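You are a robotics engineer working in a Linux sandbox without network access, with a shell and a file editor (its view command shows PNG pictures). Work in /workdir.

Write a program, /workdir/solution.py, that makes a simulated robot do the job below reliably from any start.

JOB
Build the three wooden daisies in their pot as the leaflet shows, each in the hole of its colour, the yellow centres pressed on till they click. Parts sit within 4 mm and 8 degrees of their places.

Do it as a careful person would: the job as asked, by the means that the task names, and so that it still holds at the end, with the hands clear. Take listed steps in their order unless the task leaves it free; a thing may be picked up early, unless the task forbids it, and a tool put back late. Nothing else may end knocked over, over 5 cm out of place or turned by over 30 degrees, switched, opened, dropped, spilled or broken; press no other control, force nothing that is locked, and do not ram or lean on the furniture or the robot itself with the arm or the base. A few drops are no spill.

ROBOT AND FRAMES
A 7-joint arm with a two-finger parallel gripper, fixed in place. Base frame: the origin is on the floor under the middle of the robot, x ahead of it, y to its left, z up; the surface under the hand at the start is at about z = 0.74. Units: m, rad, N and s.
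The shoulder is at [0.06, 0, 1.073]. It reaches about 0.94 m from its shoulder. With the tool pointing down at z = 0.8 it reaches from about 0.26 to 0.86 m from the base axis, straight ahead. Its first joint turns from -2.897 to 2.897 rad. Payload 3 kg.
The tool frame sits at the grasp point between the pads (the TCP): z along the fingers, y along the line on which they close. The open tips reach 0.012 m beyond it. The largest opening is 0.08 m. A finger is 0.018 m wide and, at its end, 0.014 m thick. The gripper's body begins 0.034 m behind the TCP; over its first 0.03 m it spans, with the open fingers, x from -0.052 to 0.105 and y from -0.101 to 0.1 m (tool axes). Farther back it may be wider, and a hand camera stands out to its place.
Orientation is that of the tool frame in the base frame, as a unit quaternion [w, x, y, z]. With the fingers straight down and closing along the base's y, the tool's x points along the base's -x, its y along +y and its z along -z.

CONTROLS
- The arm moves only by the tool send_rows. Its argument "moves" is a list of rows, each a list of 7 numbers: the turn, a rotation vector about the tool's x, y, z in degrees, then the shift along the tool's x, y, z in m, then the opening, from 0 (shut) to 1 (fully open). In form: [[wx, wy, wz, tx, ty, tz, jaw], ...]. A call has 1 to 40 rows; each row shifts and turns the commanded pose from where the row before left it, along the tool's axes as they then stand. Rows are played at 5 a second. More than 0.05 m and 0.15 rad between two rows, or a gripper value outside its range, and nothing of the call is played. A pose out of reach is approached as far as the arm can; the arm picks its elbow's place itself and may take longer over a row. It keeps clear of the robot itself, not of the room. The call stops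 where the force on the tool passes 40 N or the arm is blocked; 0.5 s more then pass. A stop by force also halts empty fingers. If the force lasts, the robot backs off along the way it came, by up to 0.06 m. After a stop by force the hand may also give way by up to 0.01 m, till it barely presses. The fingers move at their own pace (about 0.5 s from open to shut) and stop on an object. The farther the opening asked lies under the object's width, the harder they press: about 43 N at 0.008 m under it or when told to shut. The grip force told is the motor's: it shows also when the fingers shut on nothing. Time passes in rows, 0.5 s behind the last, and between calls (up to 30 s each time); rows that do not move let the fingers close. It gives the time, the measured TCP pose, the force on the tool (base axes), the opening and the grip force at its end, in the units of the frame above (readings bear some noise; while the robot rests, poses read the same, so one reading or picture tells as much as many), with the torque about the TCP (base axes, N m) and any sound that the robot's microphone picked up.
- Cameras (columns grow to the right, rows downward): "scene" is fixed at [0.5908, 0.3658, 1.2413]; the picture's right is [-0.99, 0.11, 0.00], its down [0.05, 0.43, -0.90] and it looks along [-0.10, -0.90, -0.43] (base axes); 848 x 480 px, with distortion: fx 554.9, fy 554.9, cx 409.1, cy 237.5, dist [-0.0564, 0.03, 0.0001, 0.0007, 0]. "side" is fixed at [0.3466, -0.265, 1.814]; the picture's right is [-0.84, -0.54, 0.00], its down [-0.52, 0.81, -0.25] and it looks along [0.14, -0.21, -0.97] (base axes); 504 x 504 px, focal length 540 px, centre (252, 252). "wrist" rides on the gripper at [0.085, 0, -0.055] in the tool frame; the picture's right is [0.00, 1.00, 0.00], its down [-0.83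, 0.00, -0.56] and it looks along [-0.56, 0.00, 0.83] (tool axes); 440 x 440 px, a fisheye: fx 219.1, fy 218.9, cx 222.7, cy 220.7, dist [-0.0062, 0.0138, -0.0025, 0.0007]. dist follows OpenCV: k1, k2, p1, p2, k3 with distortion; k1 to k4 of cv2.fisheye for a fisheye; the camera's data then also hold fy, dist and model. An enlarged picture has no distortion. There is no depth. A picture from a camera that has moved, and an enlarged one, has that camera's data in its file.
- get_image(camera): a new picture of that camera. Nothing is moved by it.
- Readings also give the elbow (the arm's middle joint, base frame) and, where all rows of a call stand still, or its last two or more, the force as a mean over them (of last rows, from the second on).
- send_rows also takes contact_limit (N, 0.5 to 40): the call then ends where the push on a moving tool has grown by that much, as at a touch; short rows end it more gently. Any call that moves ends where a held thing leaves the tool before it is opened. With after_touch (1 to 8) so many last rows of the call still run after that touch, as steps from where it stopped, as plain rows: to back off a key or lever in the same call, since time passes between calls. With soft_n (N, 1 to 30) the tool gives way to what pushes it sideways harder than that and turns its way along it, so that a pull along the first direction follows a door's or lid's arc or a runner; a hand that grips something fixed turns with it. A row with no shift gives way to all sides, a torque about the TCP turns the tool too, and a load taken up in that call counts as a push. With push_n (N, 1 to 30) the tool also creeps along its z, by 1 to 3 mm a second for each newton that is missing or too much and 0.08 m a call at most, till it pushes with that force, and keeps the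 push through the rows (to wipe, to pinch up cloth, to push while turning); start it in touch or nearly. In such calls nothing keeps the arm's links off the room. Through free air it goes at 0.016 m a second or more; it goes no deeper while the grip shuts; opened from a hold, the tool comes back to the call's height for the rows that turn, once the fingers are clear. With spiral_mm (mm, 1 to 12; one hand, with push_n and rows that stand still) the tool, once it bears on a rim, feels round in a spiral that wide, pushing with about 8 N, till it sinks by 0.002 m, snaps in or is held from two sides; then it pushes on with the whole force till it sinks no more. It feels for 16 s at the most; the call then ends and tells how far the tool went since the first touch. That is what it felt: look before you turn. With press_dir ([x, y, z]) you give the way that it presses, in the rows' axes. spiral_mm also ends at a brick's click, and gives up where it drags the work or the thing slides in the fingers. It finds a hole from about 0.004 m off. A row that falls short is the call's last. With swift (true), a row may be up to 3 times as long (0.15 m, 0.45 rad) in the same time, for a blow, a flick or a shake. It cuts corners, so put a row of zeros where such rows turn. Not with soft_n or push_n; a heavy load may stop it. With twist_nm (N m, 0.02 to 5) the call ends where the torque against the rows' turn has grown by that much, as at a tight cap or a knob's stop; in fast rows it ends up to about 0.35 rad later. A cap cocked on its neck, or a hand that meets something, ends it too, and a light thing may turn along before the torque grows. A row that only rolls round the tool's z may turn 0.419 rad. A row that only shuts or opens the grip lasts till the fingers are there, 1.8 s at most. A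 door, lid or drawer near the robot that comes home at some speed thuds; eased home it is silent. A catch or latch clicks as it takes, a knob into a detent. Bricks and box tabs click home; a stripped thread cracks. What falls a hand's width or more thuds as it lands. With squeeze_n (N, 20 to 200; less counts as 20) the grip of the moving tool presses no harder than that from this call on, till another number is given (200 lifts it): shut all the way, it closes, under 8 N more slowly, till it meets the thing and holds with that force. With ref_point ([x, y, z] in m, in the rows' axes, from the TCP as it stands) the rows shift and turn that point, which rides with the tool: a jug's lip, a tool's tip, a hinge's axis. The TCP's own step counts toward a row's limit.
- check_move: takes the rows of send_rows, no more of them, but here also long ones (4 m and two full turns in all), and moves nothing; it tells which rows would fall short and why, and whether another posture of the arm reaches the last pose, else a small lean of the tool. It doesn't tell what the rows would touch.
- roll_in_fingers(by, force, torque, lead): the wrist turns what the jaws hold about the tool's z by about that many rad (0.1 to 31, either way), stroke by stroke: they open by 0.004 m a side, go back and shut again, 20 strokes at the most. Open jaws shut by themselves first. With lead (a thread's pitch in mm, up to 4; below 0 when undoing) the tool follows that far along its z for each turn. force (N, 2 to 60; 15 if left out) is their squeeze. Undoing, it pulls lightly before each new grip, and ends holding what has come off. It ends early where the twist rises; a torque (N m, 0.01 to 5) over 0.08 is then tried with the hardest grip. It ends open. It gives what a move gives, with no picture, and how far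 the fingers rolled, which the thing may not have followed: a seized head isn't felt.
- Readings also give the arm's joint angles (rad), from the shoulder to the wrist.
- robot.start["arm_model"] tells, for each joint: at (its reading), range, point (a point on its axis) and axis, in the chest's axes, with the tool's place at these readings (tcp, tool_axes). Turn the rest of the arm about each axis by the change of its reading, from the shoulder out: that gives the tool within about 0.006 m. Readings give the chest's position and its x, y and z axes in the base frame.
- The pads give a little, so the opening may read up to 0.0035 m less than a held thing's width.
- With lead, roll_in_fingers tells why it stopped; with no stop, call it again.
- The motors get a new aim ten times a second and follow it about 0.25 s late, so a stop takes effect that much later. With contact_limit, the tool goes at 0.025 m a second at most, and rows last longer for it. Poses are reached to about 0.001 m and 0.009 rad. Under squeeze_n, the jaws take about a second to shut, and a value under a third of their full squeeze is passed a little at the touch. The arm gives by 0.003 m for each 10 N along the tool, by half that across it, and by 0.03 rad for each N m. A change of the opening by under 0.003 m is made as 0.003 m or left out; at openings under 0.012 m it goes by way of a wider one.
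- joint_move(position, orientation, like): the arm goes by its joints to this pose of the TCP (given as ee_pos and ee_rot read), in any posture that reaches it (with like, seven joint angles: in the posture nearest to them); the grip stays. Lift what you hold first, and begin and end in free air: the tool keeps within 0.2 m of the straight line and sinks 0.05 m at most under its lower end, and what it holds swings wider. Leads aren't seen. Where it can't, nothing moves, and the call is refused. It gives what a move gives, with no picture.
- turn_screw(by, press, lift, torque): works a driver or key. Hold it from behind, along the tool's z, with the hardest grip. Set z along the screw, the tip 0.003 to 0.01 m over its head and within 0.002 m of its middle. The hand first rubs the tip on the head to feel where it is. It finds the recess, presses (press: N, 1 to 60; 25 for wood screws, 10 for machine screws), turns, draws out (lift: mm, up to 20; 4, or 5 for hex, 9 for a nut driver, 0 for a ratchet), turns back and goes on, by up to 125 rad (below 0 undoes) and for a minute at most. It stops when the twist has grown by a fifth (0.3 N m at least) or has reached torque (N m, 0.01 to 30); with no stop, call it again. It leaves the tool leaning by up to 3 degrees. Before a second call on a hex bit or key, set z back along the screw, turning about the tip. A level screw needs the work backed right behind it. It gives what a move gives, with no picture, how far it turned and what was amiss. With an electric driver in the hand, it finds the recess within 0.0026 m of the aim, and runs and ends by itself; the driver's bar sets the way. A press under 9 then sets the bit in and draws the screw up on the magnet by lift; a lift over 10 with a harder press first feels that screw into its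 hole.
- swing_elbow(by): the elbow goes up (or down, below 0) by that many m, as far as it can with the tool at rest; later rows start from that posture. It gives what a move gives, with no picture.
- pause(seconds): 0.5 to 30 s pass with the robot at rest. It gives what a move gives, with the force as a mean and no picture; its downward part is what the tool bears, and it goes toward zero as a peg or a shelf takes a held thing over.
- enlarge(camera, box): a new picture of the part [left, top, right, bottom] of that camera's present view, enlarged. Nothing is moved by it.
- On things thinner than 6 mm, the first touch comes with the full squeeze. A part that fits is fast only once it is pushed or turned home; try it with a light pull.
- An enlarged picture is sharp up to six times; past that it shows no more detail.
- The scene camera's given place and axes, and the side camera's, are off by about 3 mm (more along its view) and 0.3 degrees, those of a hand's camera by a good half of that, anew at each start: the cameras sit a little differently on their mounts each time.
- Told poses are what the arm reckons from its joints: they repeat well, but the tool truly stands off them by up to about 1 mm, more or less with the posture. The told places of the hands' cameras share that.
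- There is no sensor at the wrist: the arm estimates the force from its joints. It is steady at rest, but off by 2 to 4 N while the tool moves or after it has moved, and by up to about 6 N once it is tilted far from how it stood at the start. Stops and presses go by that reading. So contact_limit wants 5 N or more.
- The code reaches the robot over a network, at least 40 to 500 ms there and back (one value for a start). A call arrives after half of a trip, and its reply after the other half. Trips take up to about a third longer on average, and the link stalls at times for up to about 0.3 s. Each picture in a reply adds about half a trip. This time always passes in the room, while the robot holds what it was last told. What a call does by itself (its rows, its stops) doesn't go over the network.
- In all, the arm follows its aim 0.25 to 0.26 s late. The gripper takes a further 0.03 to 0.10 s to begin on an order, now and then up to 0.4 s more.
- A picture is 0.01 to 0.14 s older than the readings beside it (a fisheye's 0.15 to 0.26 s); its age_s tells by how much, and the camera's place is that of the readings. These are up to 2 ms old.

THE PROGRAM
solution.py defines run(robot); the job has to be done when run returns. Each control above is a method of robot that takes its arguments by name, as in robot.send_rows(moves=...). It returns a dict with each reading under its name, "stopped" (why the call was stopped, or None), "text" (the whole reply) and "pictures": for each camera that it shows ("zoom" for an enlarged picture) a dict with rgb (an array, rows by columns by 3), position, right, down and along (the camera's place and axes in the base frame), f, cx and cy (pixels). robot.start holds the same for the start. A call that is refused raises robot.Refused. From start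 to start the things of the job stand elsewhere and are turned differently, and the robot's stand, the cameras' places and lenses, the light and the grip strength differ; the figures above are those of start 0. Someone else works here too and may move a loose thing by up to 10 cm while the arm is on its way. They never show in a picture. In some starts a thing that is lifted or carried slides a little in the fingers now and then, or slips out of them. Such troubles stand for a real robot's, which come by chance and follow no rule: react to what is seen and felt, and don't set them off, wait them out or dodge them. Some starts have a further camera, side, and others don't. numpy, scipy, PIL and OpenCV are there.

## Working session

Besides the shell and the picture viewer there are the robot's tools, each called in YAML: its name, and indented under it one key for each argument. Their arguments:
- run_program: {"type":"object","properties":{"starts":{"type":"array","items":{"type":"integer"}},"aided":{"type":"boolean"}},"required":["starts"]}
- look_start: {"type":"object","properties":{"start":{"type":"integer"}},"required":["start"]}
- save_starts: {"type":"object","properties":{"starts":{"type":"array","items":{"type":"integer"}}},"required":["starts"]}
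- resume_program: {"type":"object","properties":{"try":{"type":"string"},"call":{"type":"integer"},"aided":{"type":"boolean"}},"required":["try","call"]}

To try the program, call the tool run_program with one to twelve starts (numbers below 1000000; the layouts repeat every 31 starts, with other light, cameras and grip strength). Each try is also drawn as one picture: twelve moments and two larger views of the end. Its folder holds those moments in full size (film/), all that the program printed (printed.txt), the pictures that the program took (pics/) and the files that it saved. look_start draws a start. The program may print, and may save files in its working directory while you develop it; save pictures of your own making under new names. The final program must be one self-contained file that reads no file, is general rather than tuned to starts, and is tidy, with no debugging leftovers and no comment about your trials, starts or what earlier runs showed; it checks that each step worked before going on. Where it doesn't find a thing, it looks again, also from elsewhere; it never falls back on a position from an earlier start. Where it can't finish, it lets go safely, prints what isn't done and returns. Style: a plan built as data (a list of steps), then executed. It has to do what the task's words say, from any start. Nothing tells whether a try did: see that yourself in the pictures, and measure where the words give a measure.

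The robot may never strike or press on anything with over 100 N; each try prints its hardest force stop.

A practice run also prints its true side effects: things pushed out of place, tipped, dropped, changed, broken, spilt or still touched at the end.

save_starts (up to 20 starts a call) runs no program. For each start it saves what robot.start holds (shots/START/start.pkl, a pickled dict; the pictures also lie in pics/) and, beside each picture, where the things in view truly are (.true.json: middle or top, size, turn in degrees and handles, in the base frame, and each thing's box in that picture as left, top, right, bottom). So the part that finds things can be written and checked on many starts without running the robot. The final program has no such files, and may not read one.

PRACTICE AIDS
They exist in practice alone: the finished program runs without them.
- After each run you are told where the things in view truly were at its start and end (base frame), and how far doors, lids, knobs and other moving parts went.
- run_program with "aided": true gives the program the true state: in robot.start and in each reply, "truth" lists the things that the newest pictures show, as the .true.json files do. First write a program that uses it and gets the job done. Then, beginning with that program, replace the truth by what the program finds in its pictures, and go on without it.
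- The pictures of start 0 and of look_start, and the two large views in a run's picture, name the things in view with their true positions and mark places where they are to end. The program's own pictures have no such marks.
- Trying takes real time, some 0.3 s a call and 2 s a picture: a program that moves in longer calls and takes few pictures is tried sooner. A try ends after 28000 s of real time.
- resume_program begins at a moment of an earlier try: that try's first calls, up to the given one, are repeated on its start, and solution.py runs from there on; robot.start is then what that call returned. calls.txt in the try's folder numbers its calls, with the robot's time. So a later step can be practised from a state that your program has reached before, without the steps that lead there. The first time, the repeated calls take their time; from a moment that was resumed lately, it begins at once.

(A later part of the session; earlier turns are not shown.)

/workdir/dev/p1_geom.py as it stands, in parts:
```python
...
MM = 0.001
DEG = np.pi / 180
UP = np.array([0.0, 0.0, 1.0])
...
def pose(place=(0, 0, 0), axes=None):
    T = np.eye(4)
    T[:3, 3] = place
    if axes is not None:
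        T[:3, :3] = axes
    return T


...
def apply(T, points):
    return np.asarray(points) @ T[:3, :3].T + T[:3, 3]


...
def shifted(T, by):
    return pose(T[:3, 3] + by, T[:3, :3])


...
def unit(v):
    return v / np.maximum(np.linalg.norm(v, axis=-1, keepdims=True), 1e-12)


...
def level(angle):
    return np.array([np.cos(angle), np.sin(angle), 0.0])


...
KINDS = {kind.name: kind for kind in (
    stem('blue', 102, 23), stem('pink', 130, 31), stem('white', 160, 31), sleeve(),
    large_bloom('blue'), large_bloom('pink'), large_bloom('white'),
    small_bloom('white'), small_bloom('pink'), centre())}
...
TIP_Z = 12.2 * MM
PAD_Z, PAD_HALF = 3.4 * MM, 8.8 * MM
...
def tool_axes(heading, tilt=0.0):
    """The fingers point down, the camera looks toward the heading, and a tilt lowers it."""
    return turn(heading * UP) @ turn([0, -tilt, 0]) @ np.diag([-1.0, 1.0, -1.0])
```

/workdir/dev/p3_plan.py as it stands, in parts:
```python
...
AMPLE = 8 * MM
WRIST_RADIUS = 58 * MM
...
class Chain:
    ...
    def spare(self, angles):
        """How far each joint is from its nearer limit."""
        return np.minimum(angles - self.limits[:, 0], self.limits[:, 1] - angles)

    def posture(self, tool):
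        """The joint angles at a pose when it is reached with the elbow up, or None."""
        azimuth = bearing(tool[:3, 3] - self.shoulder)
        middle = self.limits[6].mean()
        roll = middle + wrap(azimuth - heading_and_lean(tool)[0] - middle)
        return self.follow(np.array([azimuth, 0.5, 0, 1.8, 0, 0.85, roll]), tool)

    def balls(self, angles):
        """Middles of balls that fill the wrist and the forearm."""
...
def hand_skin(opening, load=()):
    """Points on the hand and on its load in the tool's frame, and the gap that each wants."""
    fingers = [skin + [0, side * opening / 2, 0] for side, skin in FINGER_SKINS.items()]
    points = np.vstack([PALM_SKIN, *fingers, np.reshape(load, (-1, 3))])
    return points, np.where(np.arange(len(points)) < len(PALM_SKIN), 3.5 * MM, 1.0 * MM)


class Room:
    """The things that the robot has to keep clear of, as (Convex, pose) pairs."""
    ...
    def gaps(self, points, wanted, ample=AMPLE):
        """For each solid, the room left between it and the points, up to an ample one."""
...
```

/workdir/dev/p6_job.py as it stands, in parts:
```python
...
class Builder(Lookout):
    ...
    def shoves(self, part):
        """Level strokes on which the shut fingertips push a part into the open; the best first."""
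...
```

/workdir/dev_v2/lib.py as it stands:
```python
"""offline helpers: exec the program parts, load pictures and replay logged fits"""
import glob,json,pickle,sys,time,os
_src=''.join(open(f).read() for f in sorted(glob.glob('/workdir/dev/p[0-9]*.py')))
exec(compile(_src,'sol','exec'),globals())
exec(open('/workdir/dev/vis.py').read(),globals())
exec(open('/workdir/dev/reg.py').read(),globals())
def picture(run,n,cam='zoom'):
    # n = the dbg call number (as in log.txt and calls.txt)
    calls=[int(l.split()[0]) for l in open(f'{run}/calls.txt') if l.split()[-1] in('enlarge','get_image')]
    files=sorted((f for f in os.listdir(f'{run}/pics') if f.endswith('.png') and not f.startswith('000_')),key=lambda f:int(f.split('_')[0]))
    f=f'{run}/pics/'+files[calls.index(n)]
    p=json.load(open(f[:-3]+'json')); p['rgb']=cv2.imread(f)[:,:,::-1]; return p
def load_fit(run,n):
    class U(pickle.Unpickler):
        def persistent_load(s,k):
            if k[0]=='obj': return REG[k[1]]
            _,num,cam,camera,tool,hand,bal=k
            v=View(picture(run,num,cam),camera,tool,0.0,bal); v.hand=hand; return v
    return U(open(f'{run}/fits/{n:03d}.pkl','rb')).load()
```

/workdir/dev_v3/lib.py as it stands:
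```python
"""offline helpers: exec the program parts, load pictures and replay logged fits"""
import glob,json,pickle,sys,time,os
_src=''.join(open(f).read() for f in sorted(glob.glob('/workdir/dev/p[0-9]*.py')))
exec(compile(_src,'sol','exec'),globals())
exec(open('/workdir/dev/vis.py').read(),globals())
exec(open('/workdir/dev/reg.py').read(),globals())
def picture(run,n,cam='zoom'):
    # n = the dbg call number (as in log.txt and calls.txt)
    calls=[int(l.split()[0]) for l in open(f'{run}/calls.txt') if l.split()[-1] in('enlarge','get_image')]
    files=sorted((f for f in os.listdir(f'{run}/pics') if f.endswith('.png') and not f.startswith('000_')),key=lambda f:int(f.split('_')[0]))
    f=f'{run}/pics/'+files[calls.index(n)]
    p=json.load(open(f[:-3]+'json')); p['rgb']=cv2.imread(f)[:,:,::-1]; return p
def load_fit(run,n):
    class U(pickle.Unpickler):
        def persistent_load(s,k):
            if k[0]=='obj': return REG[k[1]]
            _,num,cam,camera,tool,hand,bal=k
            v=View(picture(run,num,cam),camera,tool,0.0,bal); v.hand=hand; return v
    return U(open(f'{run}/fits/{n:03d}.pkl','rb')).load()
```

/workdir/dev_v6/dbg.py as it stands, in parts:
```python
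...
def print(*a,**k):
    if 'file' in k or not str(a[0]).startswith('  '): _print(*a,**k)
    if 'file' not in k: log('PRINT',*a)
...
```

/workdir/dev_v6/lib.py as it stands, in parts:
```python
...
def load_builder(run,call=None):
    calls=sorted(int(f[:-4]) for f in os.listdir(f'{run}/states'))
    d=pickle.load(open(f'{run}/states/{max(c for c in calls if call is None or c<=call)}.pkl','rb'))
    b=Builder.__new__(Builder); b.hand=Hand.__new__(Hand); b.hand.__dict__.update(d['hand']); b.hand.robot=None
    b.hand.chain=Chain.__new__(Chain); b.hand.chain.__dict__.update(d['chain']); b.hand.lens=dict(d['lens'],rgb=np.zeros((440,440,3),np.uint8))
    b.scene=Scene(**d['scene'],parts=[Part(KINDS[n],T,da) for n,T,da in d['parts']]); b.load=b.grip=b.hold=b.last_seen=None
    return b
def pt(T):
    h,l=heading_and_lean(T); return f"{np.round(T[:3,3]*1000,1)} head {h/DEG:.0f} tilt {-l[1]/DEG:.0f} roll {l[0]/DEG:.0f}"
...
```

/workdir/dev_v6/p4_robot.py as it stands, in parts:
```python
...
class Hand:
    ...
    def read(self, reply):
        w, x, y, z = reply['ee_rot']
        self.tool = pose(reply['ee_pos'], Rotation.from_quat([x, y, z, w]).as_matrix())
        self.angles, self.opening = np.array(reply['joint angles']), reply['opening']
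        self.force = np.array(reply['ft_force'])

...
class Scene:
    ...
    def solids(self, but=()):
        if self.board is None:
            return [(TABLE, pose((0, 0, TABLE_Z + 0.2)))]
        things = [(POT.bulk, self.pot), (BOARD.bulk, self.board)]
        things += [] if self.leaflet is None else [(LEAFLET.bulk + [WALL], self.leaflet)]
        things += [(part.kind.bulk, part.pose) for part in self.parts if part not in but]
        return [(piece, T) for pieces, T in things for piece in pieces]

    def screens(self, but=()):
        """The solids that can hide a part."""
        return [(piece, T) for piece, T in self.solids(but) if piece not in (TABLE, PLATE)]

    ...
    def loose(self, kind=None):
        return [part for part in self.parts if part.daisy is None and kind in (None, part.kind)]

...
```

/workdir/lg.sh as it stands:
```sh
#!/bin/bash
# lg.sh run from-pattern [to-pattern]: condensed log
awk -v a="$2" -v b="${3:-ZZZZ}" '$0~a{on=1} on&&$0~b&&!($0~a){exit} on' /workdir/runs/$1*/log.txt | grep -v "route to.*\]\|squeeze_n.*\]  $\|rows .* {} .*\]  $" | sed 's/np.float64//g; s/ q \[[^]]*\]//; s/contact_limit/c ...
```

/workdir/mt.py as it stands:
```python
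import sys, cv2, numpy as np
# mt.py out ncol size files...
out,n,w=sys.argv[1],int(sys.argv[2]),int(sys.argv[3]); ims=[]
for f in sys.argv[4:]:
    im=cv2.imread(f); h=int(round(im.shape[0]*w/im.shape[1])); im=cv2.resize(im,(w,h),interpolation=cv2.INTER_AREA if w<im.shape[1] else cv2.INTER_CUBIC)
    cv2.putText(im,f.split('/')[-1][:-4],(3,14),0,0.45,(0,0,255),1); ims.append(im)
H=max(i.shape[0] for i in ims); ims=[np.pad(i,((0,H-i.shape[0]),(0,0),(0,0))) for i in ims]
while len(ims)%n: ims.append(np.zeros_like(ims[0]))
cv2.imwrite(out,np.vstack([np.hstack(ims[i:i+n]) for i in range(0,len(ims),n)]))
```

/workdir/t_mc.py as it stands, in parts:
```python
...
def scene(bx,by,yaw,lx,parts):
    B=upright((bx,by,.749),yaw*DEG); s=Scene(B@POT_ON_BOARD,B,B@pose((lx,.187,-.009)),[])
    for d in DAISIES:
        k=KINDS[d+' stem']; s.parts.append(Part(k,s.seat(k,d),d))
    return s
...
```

```bash
cd /workdir && W=200 ./lg.sh 028_start78 "STEP mount the leaf sleeve of the pink" | grep -v "rows\|ident#\|nudge" | grep -n "identify\|refit\|PRINT\|STEP\|pic#\|SABO\|choices" | head -70
```

```text
1:[ 365 c232] === STEP mount the leaf sleeve of the pink daisy
2:[ 366 c232] choices leaf sleeve [-135.76 45.75 13.1 ] 8 [(0.8, -15, 0), (0.9, -7, 0), (0.9, -7, 0), (0.9, 0, 0)] 1.0s
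3:[ 378 c232] choices leaf sleeve [-336.04 157.5 13.03] 27 [(4.3, 30, 0), (4.4, 30, 0), (4.7, 30, 0), (4.9, 30, 0)] 11.8s
4:[ 384 c235] fit#80 refit leaf sleeve n=1 score 0.07 [746.3 154.4 748.6] lean 4.1 spin 140.1 moved [ 0.12 -1.37 0.09] [-1.55 -3.77 0.26] err [ 8.72 -9.45 -1.47] (yaw 133.0 tilt 45)
5:[ 384 c235] fit#81 refit leaf sleeve n=1 score 0.06 [747. 152.6 748.3] lean 0.0 spin 136.9 moved [ 0.8 -1.87 -0.06] [-0. -0. -3.21] err [ 9.04 -10.42 -1.69] (yaw 133.0 tilt 45)
6:[ 384 c235] PRINT mount the leaf sleeve of the pink daisy: the leaf sleeve is not where it was
7:[ 394 c242] identify green 2 at [-142.06 38.43 8. ] area 808 len 55 -> None 2.8s
8:[ 394 c242] pic#83
9:[ 413 c259] identify green 2 at [-140.03 40.23 8. ] area 976 len 64 -> None 2.6s
10:[ 413 c259] pic#85
11:[ 427 c270] identify green 3 at [-146.11 44.52 8. ] area 371 len 36 -> None 2.6s
12:[ 427 c270] pic#87
13:[ 449 c284] identify green 2 at [-146.38 36.19 8. ] area 603 len 37 -> None 2.7s
14:[ 449 c284] pic#89
15:[ 455 c284] choices leaf sleeve [-336.04 157.5 13.03] 27 [(4.3, 30, 0), (4.4, 30, 0), (4.7, 30, 0), (4.9, 30, 0)] 6.2s
16:[ 460 c287] fit#90 refit leaf sleeve n=1 score 0.60 [858. 355.8 748.4] lean 0.4 spin 142.1 moved [ 0.14 -0.23 -0.02] [-0.2 0.39 -0.45] err [ 0.92 0.82 -0.62] (yaw 143.0 tilt 0)
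17:[ 460 c287] fit#91 refit leaf sleeve n=1 score 0.60 [857.6 355.7 748.5] lean 0.0 spin 142.5 moved [-0.43 -0.1 0.13] [-0. 0. 0.46] err [ 0.6 0.71 -0.5 ] (yaw 143.0 tilt 0)
21:[ 494 c304] PRINT reached 46.7 of 48.0
23:[ 498 c307] === STEP align the leaf sleeve of the pink daisy
24:[ 498 c307] === STEP mount the leaf sleeve of the white daisy
27:[ 525 c327] identify green 2 at [-145.55 41.17 8. ] area 1001 len 58 -> None 3.3s
28:[ 525 c327] pic#99
29:[ 539 c336] identify green 2 at [-140.2 40.62 8. ] area 968 len 65 -> None 3.2s
30:[ 539 c336] pic#101
31:[ 554 c347] identify green 3 at [-146.92 45.02 8. ] area 362 len 34 -> None 3.0s
32:[ 554 c347] pic#103
33:[ 574 c361] identify green 2 at [-146.29 35.87 8. ] area 578 len 37 -> None 2.6s
34:[ 574 c361] pic#105
35:[ 590 c373] identify green 2 at [-145.41 41.17 8. ] area 999 len 58 -> None 2.9s
36:[ 590 c373] pic#107
37:[ 603 c382] identify green 2 at [-140.31 40.75 8. ] area 963 len 63 -> None 3.1s
38:[ 603 c382] pic#109
39:[ 619 c393] identify green 3 at [-147.06 45.86 8. ] area 353 len 36 -> None 3.4s
40:[ 619 c393] pic#111
41:[ 642 c409] identify green 2 at [-146.3 36.14 8. ] area 596 len 37 -> None 2.8s
42:[ 642 c409] pic#113
43:[ 642 c409] PRINT mount the leaf sleeve of the white daisy: no leaf sleeve can be found
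46:[ 669 c430] identify green 2 at [-145.44 40.53 8. ] area 997 len 57 -> None 3.1s
47:[ 669 c430] pic#117
48:[ 683 c439] identify green 2 at [-140.26 40.92 8. ] area 958 len 63 -> None 2.6s
49:[ 683 c439] pic#119
50:[ 697 c450] identify green 3 at [-146.99 45.02 8. ] area 389 len 36 -> None 2.8s
51:[ 697 c450] pic#121
52:[ 718 c464] identify green 2 at [-146.5 36.2 8. ] area 583 len 37 -> None 3.8s
53:[ 718 c464] pic#123
54:[ 735 c476] identify green 2 at [-145.52 41.36 8. ] area 999 len 59 -> None 3.1s
55:[ 735 c476] pic#125
56:[ 748 c485] identify green 2 at [-140.03 41.1 8. ] area 970 len 65 -> None 3.3s
57:[ 748 c485] pic#127
58:[ 763 c496] identify green 3 at [-147.38 45.47 8. ] area 398 len 35 -> None 3.0s
59:[ 763 c496] pic#129
60:[ 783 c510] identify green 2 at [-146.11 36.21 8. ] area 587 len 38 -> None 2.7s
61:[ 783 c510] pic#131
62:[ 783 c510] PRINT mount the leaf sleeve of the white daisy: no leaf sleeve can be found
65:[ 814 c531] identify green 2 at [-145.37 41.55 8. ] area 986 len 58 -> None 3.9s
66:[ 814 c531] pic#135
67:[ 829 c540] identify green 2 at [-140.25 40.74 8. ] area 958 len 65 -> None 3.4s
68:[ 829 c540] pic#137
69:[ 846 c551] identify green 3 at [-145.95 45.52 8. ] area 367 len 34 -> None 4.2s
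70:[ 846 c551] pic#139
71:[ 873 c568] identify green 2 at [-146.5 36.18 8. ] area 598 len 37 -> None 4.6s
72:[ 873 c568] pic#141
73:[ 888 c580] identify green 2 at [-145.62 41.2 8. ] area 997 len 58 -> None 2.8s
74:[ 888 c580] pic#143
75:[ 902 c589] identify green 2 at [-140.23 41.28 8. ] area 952 len 65 -> None 3.6s
76:[ 902 c589] pic#145
77:[ 916 c600] identify green 3 at [-149.04 44.58 8. ] area 436 len 37 -> None 2.8s
78:[ 916 c600] pic#147
79:[ 935 c614] identify green 2 at [-146.6 36.27 8. ] area 592 len 37 -> None 3.1s
80:[ 935 c614] pic#149
```

```bash
cd /workdir && ls runs/028_start78/fits | grep jpg | tail -12 | tr '\n' ' '; grep -n "identify.*None\|pic#" runs/028_start78/log.txt | tail -4;  grep -n "identify.*None\|pic#" runs/028_start81/log.txt | tail -8 | cut -c1-160; grep -n "identify.*None\|pic#" runs/028_start79/log.txt | tail -8| cut -c1-160
```

```text
185.jpg 187.jpg 189.jpg 191.jpg 193.jpg 195.jpg 197.jpg 199.jpg 201.jpg 203.jpg 205.jpg 207.jpg 1005:[ 1389 c950] identify green 3 at [-129.11   62.68    8.  ] area 1058 len 50 -> None 3.6s
1007:[ 1389 c950]   pic#205
1020:[ 1411 c964] identify green 2 at [-124.96   60.84    8.  ] area 634 len 38 -> None 3.9s
1022:[ 1411 c964]   pic#207
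712:[  879 c584] identify blue 1 at [142.31   1.76   8.  ] area 1323 len 63 -> None 1.0s
714:[  879 c584]   pic#143
728:[  895 c597] identify blue 1 at [137.41  -8.23   8.  ] area 1305 len 62 -> None 1.1s
730:[  895 c597]   pic#145
740:[  909 c607] identify blue 2 at [125.37  -6.51   8.  ] area 1780 len 63 -> None 2.4s
742:[  909 c607]   pic#147
759:[  928 c619] identify blue 1 at [139.23   8.58   8.  ] area 1656 len 64 -> None 1.0s
761:[  928 c619]   pic#149
1100:[ 1510 c963] identify white 1 at [-435.17  183.79    8.  ] area 335 len 33 -> None 2.5s
1102:[ 1510 c963]   pic#185
1156:[ 1583 c1013] identify white 1 at [-434.6   182.21    8.  ] area 344 len 32 -> None 2.3s
1158:[ 1583 c1013]   pic#190
1195:[ 1638 c1053] identify white 1 at [-432.96  183.46    8.  ] area 380 len 34 -> None 1.9s
1197:[ 1638 c1053]   pic#192
1287:[ 1754 c1141] identify white 1 at [-431.94  184.52    8.  ] area 394 len 34 -> None 2.0s
1289:[ 1754 c1141]   pic#197
```

```bash
cd /workdir && python3 mt.py /tmp/m.png 2 700 runs/028_start78/fits/083.jpg runs/028_start78/fits/085.jpg runs/028_start78/fits/203.jpg runs/028_start78/fits/207.jpg runs/028_start81/fits/147.jpg runs/028_start81/fits/149.jpg
```

```text
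(no output)
```

View /tmp/m.png

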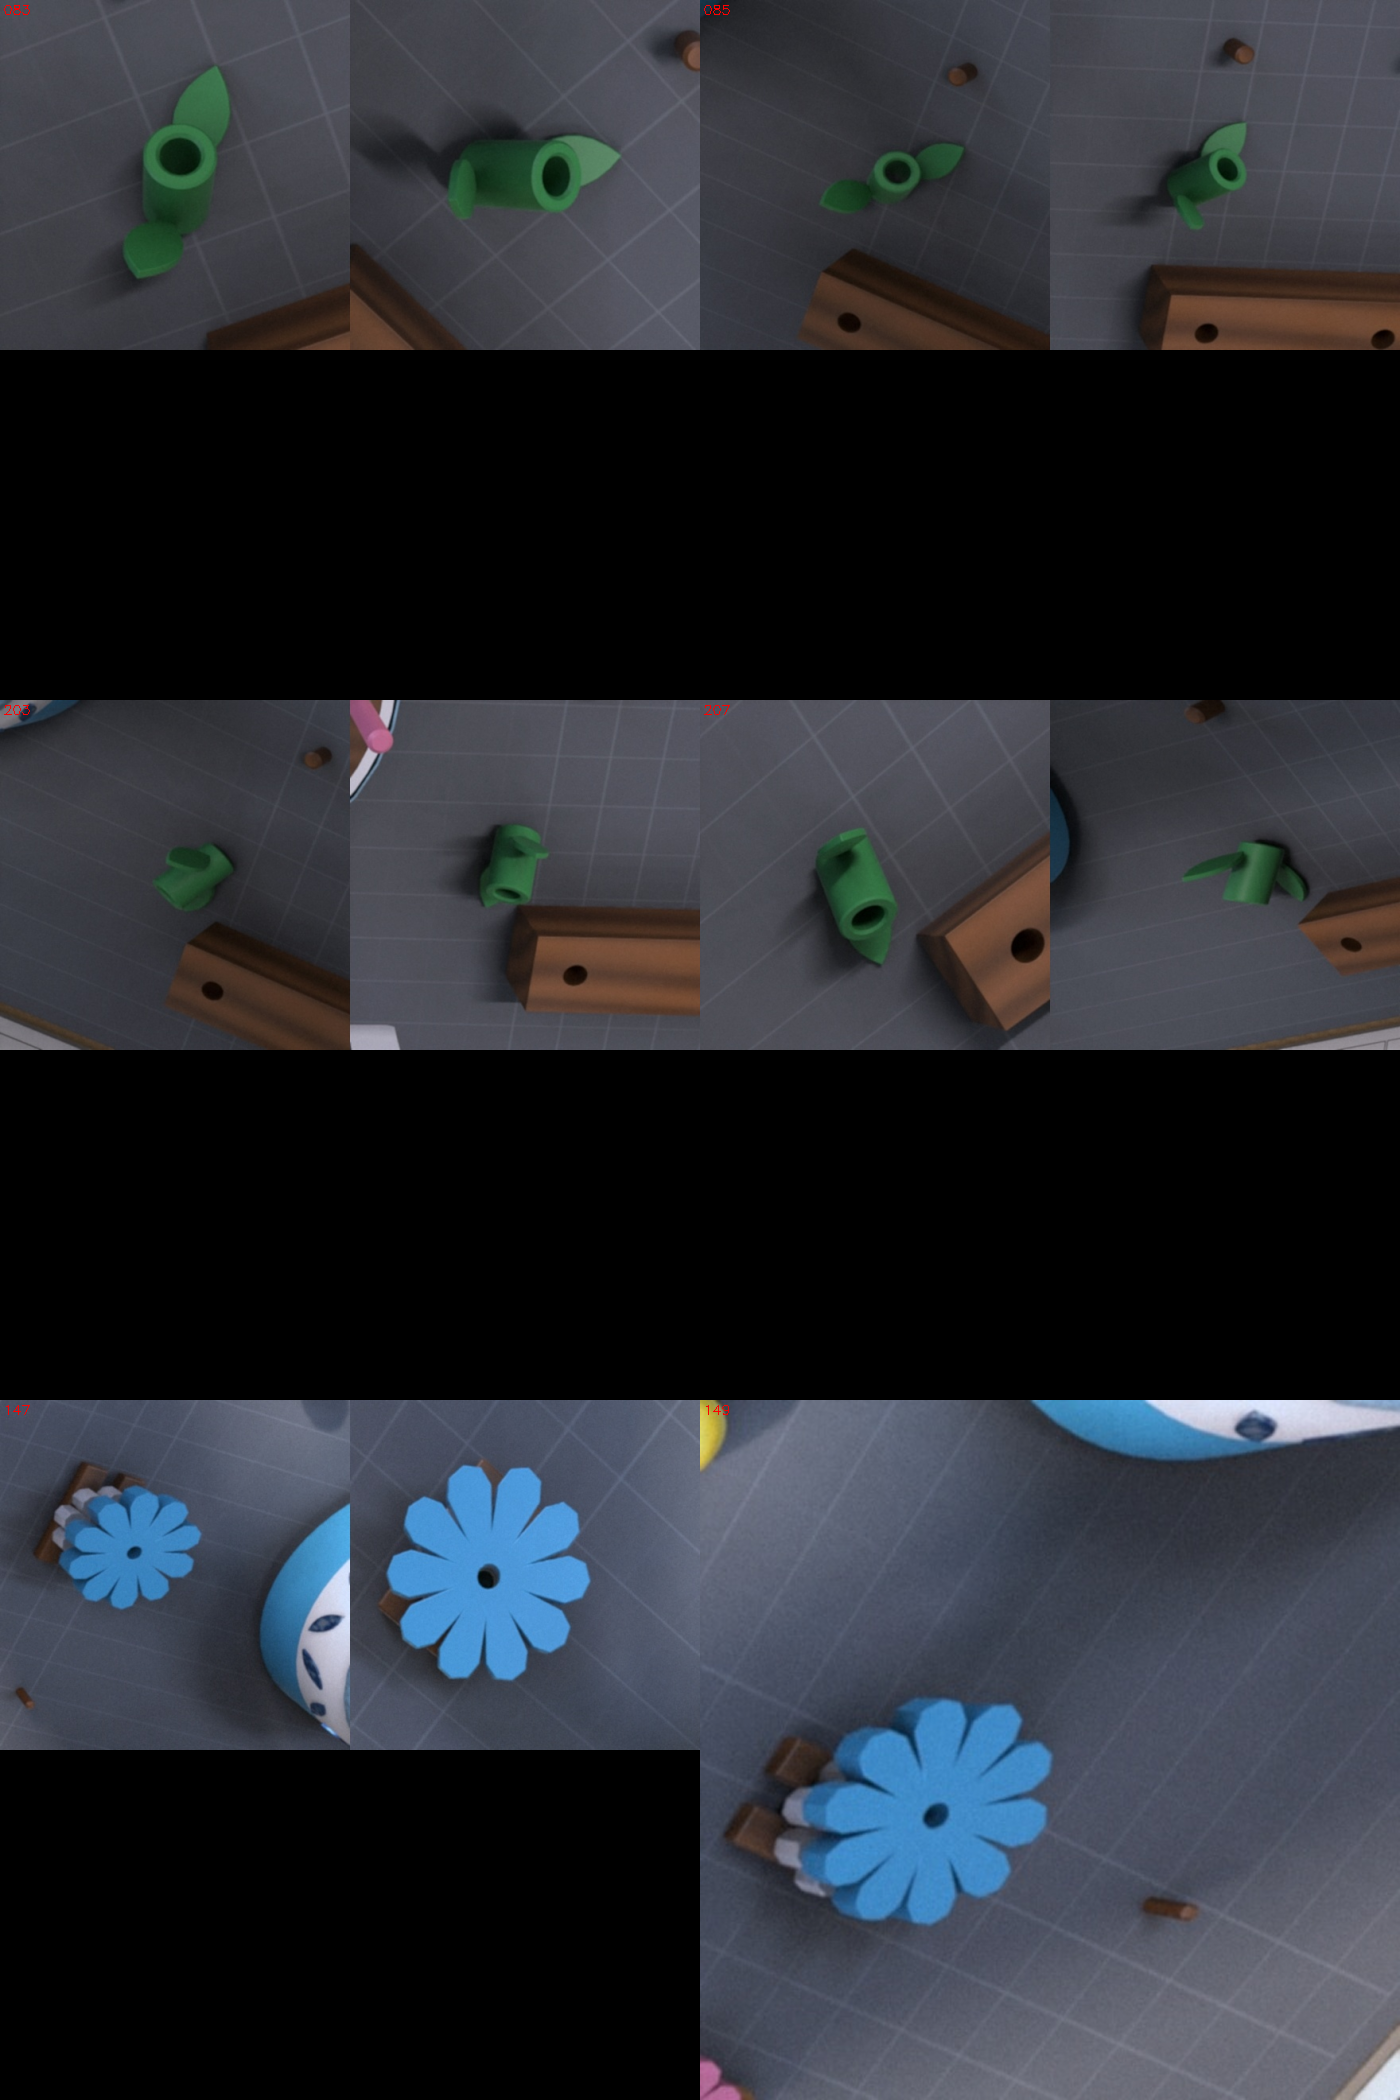

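```bash
cd /workdir && W=220 ./lg.sh 028_start76 "SABOTAGE drop yellow centre at" | grep "shoves\|refit yellow\|choices yellow\|STEP\|SABO\|cl': 6" | awk '/STEP mount the yellow centre of the white/{on=1} on' | head -32; tail -3 runs/028_start79/calls.txt; ls runs/028_start79/film
```

```text
[ 1278 c802] === STEP mount the yellow centre of the white daisy
[ 1278 c802] choices yellow centre [ 59.66 -78.82 8.58] 0 [] 0.4s
[ 1280 c804] fit#188 refit yellow centre n=1 score 0.69 [572.5 2.1 757.4] lean 89.8 spin 91.2 moved [0.09 0.74 0.98] [-0.44 0.52 -0.38] err [ 0.31 -0.42 -0.53] (yaw 1.0 tilt 90)
[ 1289 c804] shoves yellow centre [572.5 2.1 757.4] lean 89.8 spin 91.2 6 ('[596. -18.3 769.4] head -75 tilt -30 roll 16', array([-12.26, 10.28, 0. ])) 9.1s
[ 1298 c807] rows 8 {'cl': 6} -> [595.6 -18. 769.1] F [-2.2, 2.8, 0.6] open 0.0 27.2 
[ 1301 c811] rows 4 {'cl': 6} -> [582.1 -7.4 768.7] F [-2.4, 0.8, -0.1] open 0.0 27.1 
[ 1312 c819] fit#189 refit yellow centre n=2 score 0.47 [572.9 5.4 758.7] lean 96.1 spin 95.1 moved [ 0.01 0.02 -0.01] [-0.04 -0.13 -0.08] err [ 0.05 -1.17 0.89] (yaw 51.0 tilt 112)
[ 1312 c819] choices yellow centre [ 55.67 -79.03 9.91] 0 [] 0.2s
[ 1315 c821] fit#191 refit yellow centre n=1 score 0.65 [573.6 5.9 758.5] lean 87.8 spin 110.0 moved [ 0.73 0.48 -0.22] [-12.73 -8.14 0.24] err [-0.83 -1.02 1.75] (yaw 51.0 tilt 112)
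[ 1323 c821] shoves yellow centre [573.6 5.9 758.5] lean 87.8 spin 110.0 5 ('[583.1 -19.2 769.4] head 35 tilt 30 roll 16', array([-8. , 13.86, 0. ])) 8.1s
[ 1329 c824] rows 8 {'cl': 6} -> [582. -19.1 769.8] F [-3.0, 1.5, 0.9] open 0.0 27.0 
[ 1333 c828] rows 4 {'cl': 6} -> [572.9 -5.6 767.7] F [-2.8, 0.6, -0.1] open 0.0 27.2 
[ 1344 c836] fit#192 refit yellow centre n=2 score 0.79 [571.5 22.2 755.1] lean 2.1 spin 3.6 moved [-0.03 0. 0.16] [-0.03 -0.05 0.17] err [-0.73 -0.93 6.59] (yaw 72.0 tilt 180)
[ 1346 c836] choices yellow centre [ 46.43 -79.8 14.61] 0 [] 2.7s
[ 1349 c838] fit#194 refit yellow centre n=1 score 0.77 [571. 22.1 756.2] lean 8.4 spin -148.2 moved [-0.47 -0.14 1.05] [ 4.1 5.13 -0.72] err [-2.05 -0.97 7.57] (yaw 72.0 tilt 180)
[ 1357 c838] shoves yellow centre [571. 22.1 756.2] lean 8.4 spin -148.2 0 [] 7.3s
[ 1387 c858] fit#198 refit yellow centre n=2 score 0.78 [571.5 22.1 754.8] lean 1.6 spin -5.8 moved [-0.04 0.01 0.17] [-0.06 0.03 -0.28] err [-0.67 -1.03 6.28] (yaw 72.0 tilt 180)
[ 1390 c858] choices yellow centre [ 46.54 -79.74 14.3 ] 0 [] 3.2s
[ 1394 c860] fit#200 refit yellow centre n=1 score 0.77 [571.1 22.3 756. ] lean 7.1 spin -152.5 moved [-0.42 0.27 1.18] [ 2.96 4.89 -0.45] err [-1.83 -0.71 7.4 ] (yaw 72.0 tilt 180)
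[ 1402 c860] shoves yellow centre [571.1 22.3 756. ] lean 7.1 spin -152.5 0 [] 8.5s
[ 1432 c880] fit#204 refit yellow centre n=2 score 0.77 [571.6 22. 754.6] lean 1.7 spin -5.2 moved [-0.01 0.01 0.1 ] [ 0.09 -0.15 -0.39] err [-0.61 -1.06 6.11] (yaw 72.0 tilt 180)
[ 1435 c880] choices yellow centre [ 46.56 -79.68 14.12] 0 [] 3.0s
[ 1438 c882] fit#206 refit yellow centre n=1 score 0.76 [571.3 22.2 756. ] lean 8.4 spin -152.4 moved [-0.32 0.2 1.41] [ 3.54 5.89 -1.28] err [-1.83 -0.82 7.44] (yaw 72.0 tilt 180)
[ 1445 c882] shoves yellow centre [571.3 22.2 756. ] lean 8.4 spin -152.4 0 [] 7.6s
[ 1474 c904] fit#210 refit yellow centre n=2 score 0.78 [571.6 22.2 754.7] lean 1.8 spin -4.9 moved [-0.03 0.01 0.15] [ 0.02 -0. -1.17] err [-0.58 -0.94 6.15] (yaw 72.0 tilt 180)
[ 1477 c904] choices yellow centre [ 46.44 -79.65 14.16] 0 [] 2.8s
[ 1480 c906] fit#212 refit yellow centre n=1 score 0.76 [571.4 22.1 755.6] lean 8.4 spin -149.8 moved [-0.27 -0.07 0.99] [ 3.84 5.67 -0.11] err [-1.74 -0.95 7.06] (yaw 72.0 tilt 180)
[ 1488 c906] shoves yellow centre [571.4 22.1 755.6] lean 8.4 spin -149.8 0 [] 7.9s
[ 1515 c926] fit#216 refit yellow centre n=2 score 0.77 [571.7 22. 754.8] lean 1.8 spin -5.3 moved [-0. 0.01 0.11] [ 0.15 -0.25 -0.44] err [-0.48 -1.11 6.27] (yaw 72.0 tilt 180)
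[ 1518 c926] choices yellow centre [ 46.61 -79.55 14.29] 0 [] 2.6s
[ 1521 c928] fit#218 refit yellow centre n=1 score 0.77 [571.3 22.2 755.8] lean 8.2 spin -149.3 moved [-0.42 0.14 1.05] [ 3.92 5.41 -1.47] err [-1.77 -0.89 7.25] (yaw 72.0 tilt 180)
[ 1528 c928] shoves yellow centre [571.3 22.2 755.8] lean 8.2 spin -149.3 0 [] 7.3s
1164 1967.3 s get_image
1165 1969.5 s send_rows
1166 1973.4 s send_rows
00_0s.png
01_66s.png
02_129s.png
03_203s.png
04_320s.png
05_489s.png
06_677s.png
07_879s.png
08_1084s.png
09_1334s.png
10_1646s.png
11_1973s.png
```

```bash
cd /workdir && cat > t_sh2.py <<'EOF'
exec(open('dev/lib.py').read())
b=load_builder('runs/028_start76',802); scene=b.scene; chain=b.hand.chain
part=scene.loose(KINDS['yellow centre'])[0]; print(part.middle(),[ (q.kind.name,q.middle().round(3)) for q in scene.loose()])
sol=scene.solids([part]); others=Room(sol); things=Room(scene.screens([part]))
nm=lambda i:[k for k,v in globals().items() if v is sol[i][0]] or (sol[i][0].high*1000).round()
middle,skin=part.middle(),apply(part.pose,part.kind.skin)
def why(tool):
    points,wanted=hand_skin(0.0); gaps=AMPLE
    for h in np.linspace(0,.035,4): gaps=np.minimum(gaps,others.gaps(apply(tool,points)+h*UP,wanted))
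    low=chain.posture(tool)
    if low is None: return 'noik'
    sp=chain.spare(low); ag=others.gaps(chain.balls(low),WRIST_RADIUS+12*MM,3*AMPLE)
    return f'gap {gaps.min()*1000:.1f} {nm(gaps.argmin())} q{sp.argmin()+1} {sp.min():.2f} arm {ag.min()*1000:.0f}'
st=b.shoves(part)
for s in st: 
    d=(s[-1]-s[0])[:3,3]; print(pt(s[0]),(d*1000).round(),'next:',why(shifted(s[-1],unit(d)*.01)))
for way in (140,-40,160,-60):
  w=level(way*DEG)
  for head,tilt in ((way+90,-30),(way+90,30),(way-90,-30),(way-90,30),(way+90,-45),(way-90,-45),(way+90,-15),(way-90,-15)):
    axes=tool_axes(head*DEG,tilt*DEG)
    if axes[:,2]@(scene.pot[:3,3]-middle)*1<0 and 0: continue
    if (axes[:2,2]@(scene.pot[:2,3]-middle[:2]))<0: continue
    h=.749+.003+np.abs(axes[2,:2])@[PAD_HALF,.015]
    print(way,head,tilt,[why(pose(np.array([*(middle+d*w)[:2],h])-TIP_Z*axes[:,2],axes)) for d in (-.03,0,.04)])
EOF
python3 t_sh2.py
```

```text
[0.5723 0.0088 0.7566] [('yellow centre', array([0.572, 0.009, 0.757]))]
[596.  -19.1 769.4] head -75 tilt -30 roll 16 [-12.  10.   0.] next: gap -0.8 [28.  6. 22.] q4 0.78 arm 24
[596.  -19.1 769.4] head 105 tilt 30 roll -16 [-12.  10.   0.] next: gap -0.8 [28.  6. 22.] q4 0.77 arm 24
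[585.2 -25.1 769.4] head 35 tilt 30 roll 16 [-13.  23.   0.] next: gap -1.4 [27. 27. 14.] q4 0.69 arm 24
[584.5 -24.7 769.4] head 85 tilt 30 roll -16 [-18.  31.   0.] next: gap -1.0 [27. 27. 14.] q6 0.60 arm 24
[593.3 -17.9 769.4] head 25 tilt 30 roll 16 [-12.  10.   0.] next: gap -0.8 [27. 27. 14.] q6 0.56 arm 24
[582.5 -22.7 769.4] head 5 tilt 30 roll 16 [-43.  74.   0.] next: gap 2.0 ['PLATE'] q6 0.03 arm 24
[582.1 -22.1 769.4] head 55 tilt 30 roll -16 [-28.  48.   0.] next: gap 0.7 [66. 66.  0.] q6 0.02 arm 24
[551.7  30.6 769.4] head 5 tilt 30 roll 16 [ 38. -66.   0.] next: gap -0.8 [27. 27. 14.] q6 0.30 arm 24
140 230 -30 ['gap -7.5 [27. 27. 14.] q6 0.58 arm 24', 'gap -10.7 [ 9.  9. 15.] q6 0.50 arm 24', "gap 3.0 ['PLATE'] q6 0.37 arm 24"]
140 50 30 ['gap -3.0 [27. 27. 14.] q6 0.58 arm 24', 'gap -2.7 [27. 27. 14.] q6 0.50 arm 24', "gap 3.0 ['PLATE'] q6 0.37 arm 24"]
140 230 -45 ['gap -6.8 [27. 27. 14.] q6 0.52 arm 24', 'gap -6.6 [27. 27. 14.] q6 0.40 arm 24', "gap 2.9 ['PLATE'] q6 0.25 arm 24"]
140 230 -15 ['gap -7.4 [27. 27. 14.] q7 0.27 arm 16', 'gap -7.4 [27. 27. 14.] q7 0.26 arm 22', 'gap -6.4 [27. 27. 14.] q7 0.24 arm 23']
-40 50 30 ["gap 3.0 ['PLATE'] q6 0.40 arm 24", 'gap -2.7 [27. 27. 14.] q6 0.50 arm 24', 'gap -2.6 [27. 27. 14.] q6 0.61 arm 24']
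-40 -130 -30 ['gap -0.6 [27. 27. 14.] q6 0.40 arm 24', 'gap -10.7 [ 9.  9. 15.] q6 0.50 arm 24', 'gap -7.4 [27. 27. 14.] q6 0.61 arm 24']
-40 -130 -45 ["gap 2.9 ['PLATE'] q6 0.28 arm 24", 'gap -6.6 [27. 27. 14.] q6 0.40 arm 24', 'gap -6.2 [27. 27. 14.] q6 0.56 arm 24']
-40 -130 -15 ['gap -6.4 [27. 27. 14.] q7 0.24 arm 23', 'gap -7.4 [27. 27. 14.] q7 0.26 arm 22', 'gap -7.0 [27. 27. 14.] q7 0.27 arm 16']
160 250 -30 ['gap -10.8 [ 9.  9. 15.] q4 0.80 arm 24', 'gap -7.5 [27. 27. 14.] q4 0.71 arm 24', "gap 3.0 ['PLATE'] q4 0.61 arm 24"]
160 70 30 ['gap -6.2 [27. 27. 14.] q4 0.80 arm 24', 'gap -4.8 [27. 27. 14.] q4 0.71 arm 24', "gap 3.0 ['PLATE'] q4 0.61 arm 24"]
160 250 -45 ['gap -6.8 [27. 27. 14.] q4 0.84 arm 24', 'gap -6.6 [27. 27. 14.] q4 0.76 arm 24', "gap 2.9 ['PLATE'] q4 0.65 arm 24"]
160 250 -15 ['gap -7.4 [27. 27. 14.] q7 0.60 arm 16', 'gap -7.0 [27. 27. 14.] q7 0.63 arm 23', 'gap 0.9 [28.  6. 22.] q4 0.57 arm 23']
-60 30 30 ['gap -0.8 [27. 27. 14.] q6 0.15 arm 24', 'gap -1.5 [27. 27. 14.] q6 0.21 arm 24', "gap 3.0 ['PLATE'] q6 0.29 arm 24"]
-60 -150 -30 ['gap -7.5 [27. 27. 14.] q7 -0.53 arm 24', 'gap -9.9 [ 9.  9. 15.] q7 -0.64 arm 24', 'gap -1.1 [27. 27. 14.] q7 -0.77 arm 24']
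-60 -150 -45 ['gap -4.8 [27. 27. 14.] q7 -0.69 arm 24', 'gap -6.6 [27. 27. 14.] q7 -0.83 arm 24', "gap 2.9 ['PLATE'] q7 -1.00 arm 24"]
-60 -150 -15 ['gap -7.0 [27. 27. 14.] q7 -0.26 arm 23', 'gap -8.8 [ 9.  9. 15.] q7 -0.33 arm 23', 'gap 0.8 [27. 27. 14.] q7 -0.40 arm 21']
```

```bash
cd /workdir && grep -n -A2 "fit#198\|fit#192" runs/028_start76/log.txt | cut -c1-150; cat t_id.py; python3 mt.py /tmp/m.png 2 600 runs/028_start76/fits/198.jpg runs/028_start76/fits/200.jpg runs/028_start76/fits/189.jpg runs/028_start76/fits/191.jpg; cat dev/p2_vision.py
```

```text
901:[ 1344 c836]   fit#192 refit yellow centre n=2 score 0.79 [571.5  22.2 755.1] lean 2.1 spin 3.6 moved [-0.03  0.    0.16] [-0.03 -0.05  0.17] err 
902-[ 1344 c836] identify yellow 2 at [ 48.65 -80.68   8.  ] area 223 len 20 -> yellow centre 0.8s
903-[ 1344 c836]   ident#193
--
931:[ 1387 c858]   fit#198 refit yellow centre n=2 score 0.78 [571.5  22.1 754.8] lean 1.6 spin -5.8 moved [-0.04  0.01  0.17] [-0.06  0.03 -0.28] err
932-[ 1387 c858] identify yellow 2 at [ 48.76 -80.55   8.  ] area 232 len 20 -> yellow centre 0.7s
933-[ 1387 c858]   ident#199
exec(open('dev/lib.py').read())
np.set_printoptions(precision=1,suppress=True,linewidth=180)
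for run,ns in (('019_start3',(54,57,60,61,63,65,80,94)),('019_start14',(43,)),('019_start12',(58,61))):
    for n in ns:
        s,sc,tr=load_ident('runs/'+run,n); t=time.time(); p=identify(s,sc,sc.screens())
        print(run,n,p and (p.kind.name,p.middle()*1000,round(lean_of(p.pose)/DEG)),f'{time.time()-t:.1f}s')
        if p and n in (43,58,60,94):
            b=load_builder('runs/'+run); b.scene=sc; sc.parts.append(p); t=time.time()
            c=b.choices(p,p.kind.name.split()[0]); print('    ',len(c),[(round(x.cost,1),round(x.grasp.tilt/DEG),x.grasp.grip.span*1000,x.detour) for x in c[:3]],f'{time.time()-t:.1f}s')


# ---------------------------------------------------------------- pictures

# Middle hue, hue tolerance (degrees) and least saturation: in plain light, then in glare.
HUES = {'green': [(138, 42, 0.22)], 'blue': [(200, 19, 0.36), (187, 17, 0.25)],
        'pink': [(333, 27, 0.20), (307, 21, 0.11)], 'yellow': [(50, 13, 0.48), (56, 12, 0.38)]}
POINTING_ERROR = 0.1 * DEG
GRAZING = np.sin(10 * DEG)


def ramp(value, middle, width):
    return np.clip((value - middle) / width + 0.5, 0, 1)


def camera_pose(picture):
    return pose(picture['position'], rigid([picture['right'], picture['down'], picture['along']]))


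class View:
    """A picture, its camera, and the hand as it stood then."""

    def __init__(self, picture, camera=None, tool=None, opening=0.0, balance=(1, 1, 1)):
        self.lens = picture
        self.rgb = np.asarray(picture['rgb'], np.float32) * np.float32(balance)
        self.camera = camera_pose(picture) if camera is None else camera
        self.eye, self.tool = self.camera[:3, 3], tool
        self.hand = [] if tool is None else hand_solids(tool, opening)
        self.enlarged, self.cache = picture.get('model') != 'fisheye', {}

    def project(self, points):
        """Pixels (column, row) of points in the base frame."""
        q = (np.asarray(points) - self.eye) @ self.camera[:3, :3]
        k = self.lens.get('dist', (0, 0, 0, 0))
        if self.lens.get('model') == 'fisheye':
            off = np.hypot(q[..., 0], q[..., 1]) + 1e-12
            a = np.arctan2(off, q[..., 2])
            scale = a * (1 + k[0] * a ** 2 + k[1] * a ** 4 + k[2] * a ** 6 + k[3] * a ** 8) / off
        else:
            depth = np.maximum(q[..., 2], 1e-4)
            r2 = np.minimum((q[..., 0] ** 2 + q[..., 1] ** 2) / depth ** 2, 2.0)
            scale = (1 + k[0] * r2 + k[1] * r2 ** 2) / depth
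        focal = [self.lens['f'], self.lens.get('fy', self.lens['f'])]
        return q[..., :2] * scale[..., None] * focal + [self.lens['cx'], self.lens['cy']]

    def inside(self, pixels, border=3):
        size = np.array(self.rgb.shape[1::-1])
        within = ((pixels > border) & (pixels < size - 1 - border)).all(-1)
        if self.lens.get('model') == 'fisheye':
            within &= np.linalg.norm(pixels - size / 2, axis=-1) < 0.52 * size[0]
        return within

    def hidden(self, points, solids, slack=0.15 * MM):
        return hidden(self.eye, points, self.hand + list(solids), slack)

    def likeness(self, colour):
        """How well each pixel fits a colour, from 0 to 1."""
        if colour not in self.cache:
            soft = cv2.GaussianBlur(self.rgb, (0, 0), 0.8) / 255
            hue, saturation, value = cv2.split(cv2.cvtColor(soft, cv2.COLOR_RGB2HSV))
            if colour == 'any':
                fits = np.ones_like(value)
            elif colour == 'white':
                fits = ((1 - ramp(saturation, 0.25, 0.1)) * ramp(value, 0.25, 0.2)
                        * (1 - self.likeness('pink')))
            else:
                fits = ramp(value, 0.04, 0.04) * np.max(
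                    [ramp(tolerance, np.abs(wrap(hue - middle, 360)), 0.4 * tolerance)
                     * ramp(saturation, least, 0.5 * min(least, 0.24))
                     for middle, tolerance, least in HUES[colour]], 0)
            self.cache[colour] = fits.astype(np.float32)
        return self.cache[colour]

    def slopes(self, blur):
        """The gradient of log brightness per channel, scaled to the height of a step."""
        if blur not in self.cache:
            soft = cv2.GaussianBlur(np.log(self.rgb + 20), (0, 0), blur)
            gain = 2.5 * np.hypot(blur, 0.9) / 8 / np.sqrt(3)
            self.cache[blur] = [cv2.Sobel(soft, cv2.CV_32F, *d, scale=gain) for d in ((1, 0), (0, 1))]
        return self.cache[blur]


def sample(image, pixels):
    pixels = pixels.astype(np.float32)
    return cv2.remap(image, pixels[..., 0], pixels[..., 1], cv2.INTER_LINEAR,
                     borderMode=cv2.BORDER_REPLICATE)


def hidden(eye, points, solids, slack=0.15 * MM):
    """Which points cannot be seen from the eye for the (Convex, pose) pairs."""
    covered = np.zeros(len(points), bool)
    for piece, T in solids:
        back = inverse(T)
        start, ends = apply(back, eye), apply(back, points)
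        middle, sight = (piece.low + piece.high) / 2 - start, ends - start
        along = np.clip(sight @ middle / (sight * sight).sum(1), 0, 1)
        near = ~covered & (np.linalg.norm(sight * along[:, None] - middle, axis=1)
                           < np.linalg.norm(piece.high - piece.low) / 2 - min(slack, 0))
        if near.any():
            covered[near] = piece.hides(start, ends[near], slack)
    return covered


# ---------------------------------------------------------------- laying a shape over pictures

def outline(shape, T, view, screens, most):
    """Indices of the shape's edge points that show in a view, and which border the background."""
    point, _, first, second = shape.edges.transpose(1, 0, 2)
    sight = unit(apply(inverse(T), view.eye) - point)
    facing1, facing2 = (first * sight).sum(1), (second * sight).sum(1)
    contour = ((facing1 > 0) != (facing2 > 0)) & ~shape.is_rim
    crease = (facing1 > 0) & (facing2 > 0) & ((first * second).sum(1) < 0.5)
    chosen = np.flatnonzero(np.where(shape.is_rim, facing1 > GRAZING, contour | crease))
    chosen = chosen[view.inside(view.project(apply(T, point[chosen])))]
    if len(chosen) > 2 * most:
        chosen = chosen[np.linspace(0, len(chosen) - 1, 2 * most).astype(int)]
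    world, own = apply(T, point[chosen]), [(piece, T) for piece in shape.pieces]
    covered = view.hidden(world, screens) | (~shape.is_rim[chosen] & hidden(view.eye, world, own))
    chosen = chosen[~covered]
    if len(chosen) > most:
        chosen = chosen[np.linspace(0, len(chosen) - 1, most).astype(int)]
    beside = apply(T, point[chosen] + 1.0 * MM * unit(first[chosen] + second[chosen]))
    beyond = view.eye + 3 * (beside - view.eye)
    outer = contour[chosen] & ~hidden(view.eye, beyond, own, 0.0)
    plain = outer | (np.maximum(facing1, facing2)[chosen] > GRAZING)
    return chosen[plain], outer[plain]


def match_edges(shape, T, view, chosen, outer, reach):
    """Look across each edge point for the picture's edge.

    Gives the points, the directions in which they were sought (base frame), how far off
    the edge is there (m), the size of a pixel there (m) and how convincing the edge is.
    """
    point, tangent, first, second = shape.edges[chosen].transpose(1, 0, 2)
    point, tangent = apply(T, point), tangent @ T[:3, :3].T
    across = unit(np.cross(tangent, point - view.eye))
    sight = unit(point - view.eye)
    outward = np.where(shape.is_rim[chosen, None], second, unit(first) + unit(second)) @ T[:3, :3].T
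    across *= np.where((across * (outward - sight * (outward * sight).sum(1, keepdims=True))).sum(1)
                       < 0, -1, 1)[:, None]
    pixel = view.project(point)
    ahead = unit(view.project(point + 1e-4 * tangent) - pixel)
    normal = ahead[:, ::-1] * [1, -1]
    gain = ((view.project(point + 1e-4 * across) - pixel) * normal).sum(1) / 1e-4
    normal *= np.sign(gain)[:, None]
    grain = 1 / np.maximum(np.abs(gain), 1.0)
    span = max(reach / np.median(grain), 3.0)
    stride = 1 if span < 14 else 2 if span < 36 else 3
    steps = np.arange(-int(span / stride) - 1, int(span / stride) + 2) * stride
    lines = pixel[:, None] + steps[:, None] * normal[:, None]
    gx, gy = (sample(g, lines) for g in view.slopes(0.9 * stride))
    nx, ny = normal[:, 0, None, None], normal[:, 1, None, None]
    height = np.linalg.norm(gx * nx + gy * ny, axis=2)
    strength = np.maximum(height - np.linalg.norm(gx * ny - gy * nx, axis=2), 0)
    merit = strength ** 2 / (strength ** 2 + 0.09 ** 2) * (0.75 + 0.25 * np.minimum(strength, 1))
    merit *= view.inside(lines, 1)
    for colour in set(shape.colours[chosen]) - {'any'}:
        rows = shape.colours[chosen] == colour
        near = 1.5 + stride
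        within, deeper, without = (
            sample(view.likeness(colour), lines[rows] + aside * normal[rows, None])
            for aside in (-near, -max(near, 1.2 * MM / np.median(grain)), near))
        merit[rows] *= 0.08 + 0.92 * np.maximum(within, 0.9 * deeper)
        if colour != 'white':
            merit[rows] *= 1 - 0.7 * without * outer[rows, None]
    left, middle, right = height[:, :-2], height[:, 1:-1], height[:, 2:]
    merit = merit[:, 1:-1] * ((middle >= left) & (middle > right))
    best = (merit * np.exp(-(steps[1:-1] / span) ** 2 * 1.5)).argmax(1)
    at = np.arange(len(best)), best
    between = 0.5 * (left[at] - right[at]) / np.minimum(left[at] - 2 * middle[at] + right[at], -1e-6)
    offset = (steps[1:-1][best] + stride * np.clip(between, -0.5, 0.5)) * grain
    return point, across, offset, grain, merit[at]


def fit(shape, guess, views, leeway, reach=4 * MM, screens=(), held=False, pivot=None, most=260):
    """The pose near the guess at which the shape's edges lie on those of the views.

    leeway: the doubt in the guess, as three shifts (mm) and three turns (degrees) about the
    pivot.  With held, poses and leeway are in the tool's frame, else in the base frame.
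    Several views may each see the shape a little shifted, as the camera never points quite as
    told.  Gives the pose and the share of the edges that were found.
    """
    pivot = shape.middle if pivot is None else pivot
    frames = [view.tool if held else np.eye(4) for view in views]
    astray = [POINTING_ERROR * np.linalg.norm(apply(F @ guess, pivot) - view.eye) * (len(views) > 1)
              for view, F in zip(views, frames)]
    doubts = np.r_[np.multiply(leeway, [MM] * 3 + [DEG] * 3), np.repeat(astray, 3)]
    prior, moved, T = np.diag(1 / (doubts + 1e-7) ** 2), np.zeros(len(doubts)), guess
    reaches = [max(reach * 0.62 ** (k // 2), 0.4 * MM) for k in range(14)]
    for count, reach in enumerate(reaches[:reaches.index(reaches[-1]) + 2]):
        seen = [shifted(F @ T, by) for F, by in zip(frames, moved[6:].reshape(-1, 3))]
        if count in (0, 2, 5, 8):
            shown = [outline(shape, W, view, screens, most) for view, W in zip(views, seen)]
        found = []
        for view, F, W, own, (chosen, outer) in zip(views, frames, seen, np.eye(len(views)), shown):
            if len(chosen) > 5:
                point, across, offset, grain, merit = match_edges(shape, W, view, chosen, outer, reach)
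                twist = np.cross(point - apply(W, pivot), across)
                rows = np.hstack([across @ F[:3, :3], twist @ F[:3, :3], np.kron(own, across)])
                found.append((rows, offset, grain, merit, np.full(len(merit), min(1, 30 / len(merit)))))
        if not found:
            return guess, 0.0
        rows, offset, grain, merit, share = (np.concatenate(column) for column in zip(*found))
        noise = np.maximum(0.7 * grain, 0.2 * reach)
        step = np.zeros(len(moved))
        for _ in range(4):
            weight = share * merit / noise ** 2 / (1 + ((offset - rows @ step) / (1.5 * noise)) ** 2)
            step = np.linalg.solve((rows.T * weight) @ rows + prior,
                                   (rows.T * weight) @ offset - prior @ moved)
        moved += step
        axes = turn(step[3:6]) @ T[:3, :3]
        T = pose(apply(T, pivot) + step[:3] - axes @ pivot, axes)
    miss = (offset - rows @ step) / np.maximum(1.8 * grain, 0.35 * MM)
    return T, float(np.mean(merit * np.exp(-miss ** 2)))


def best_fit(shape, guesses, *arguments, **options):
    """The best of the fits from several guesses, of which the first is the likeliest."""
    fits = [fit(shape, guess, *arguments, **options) for guess in guesses]
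    return max(fits, key=lambda entry: entry[1] * (1.12 if entry is fits[0] else 1))
```

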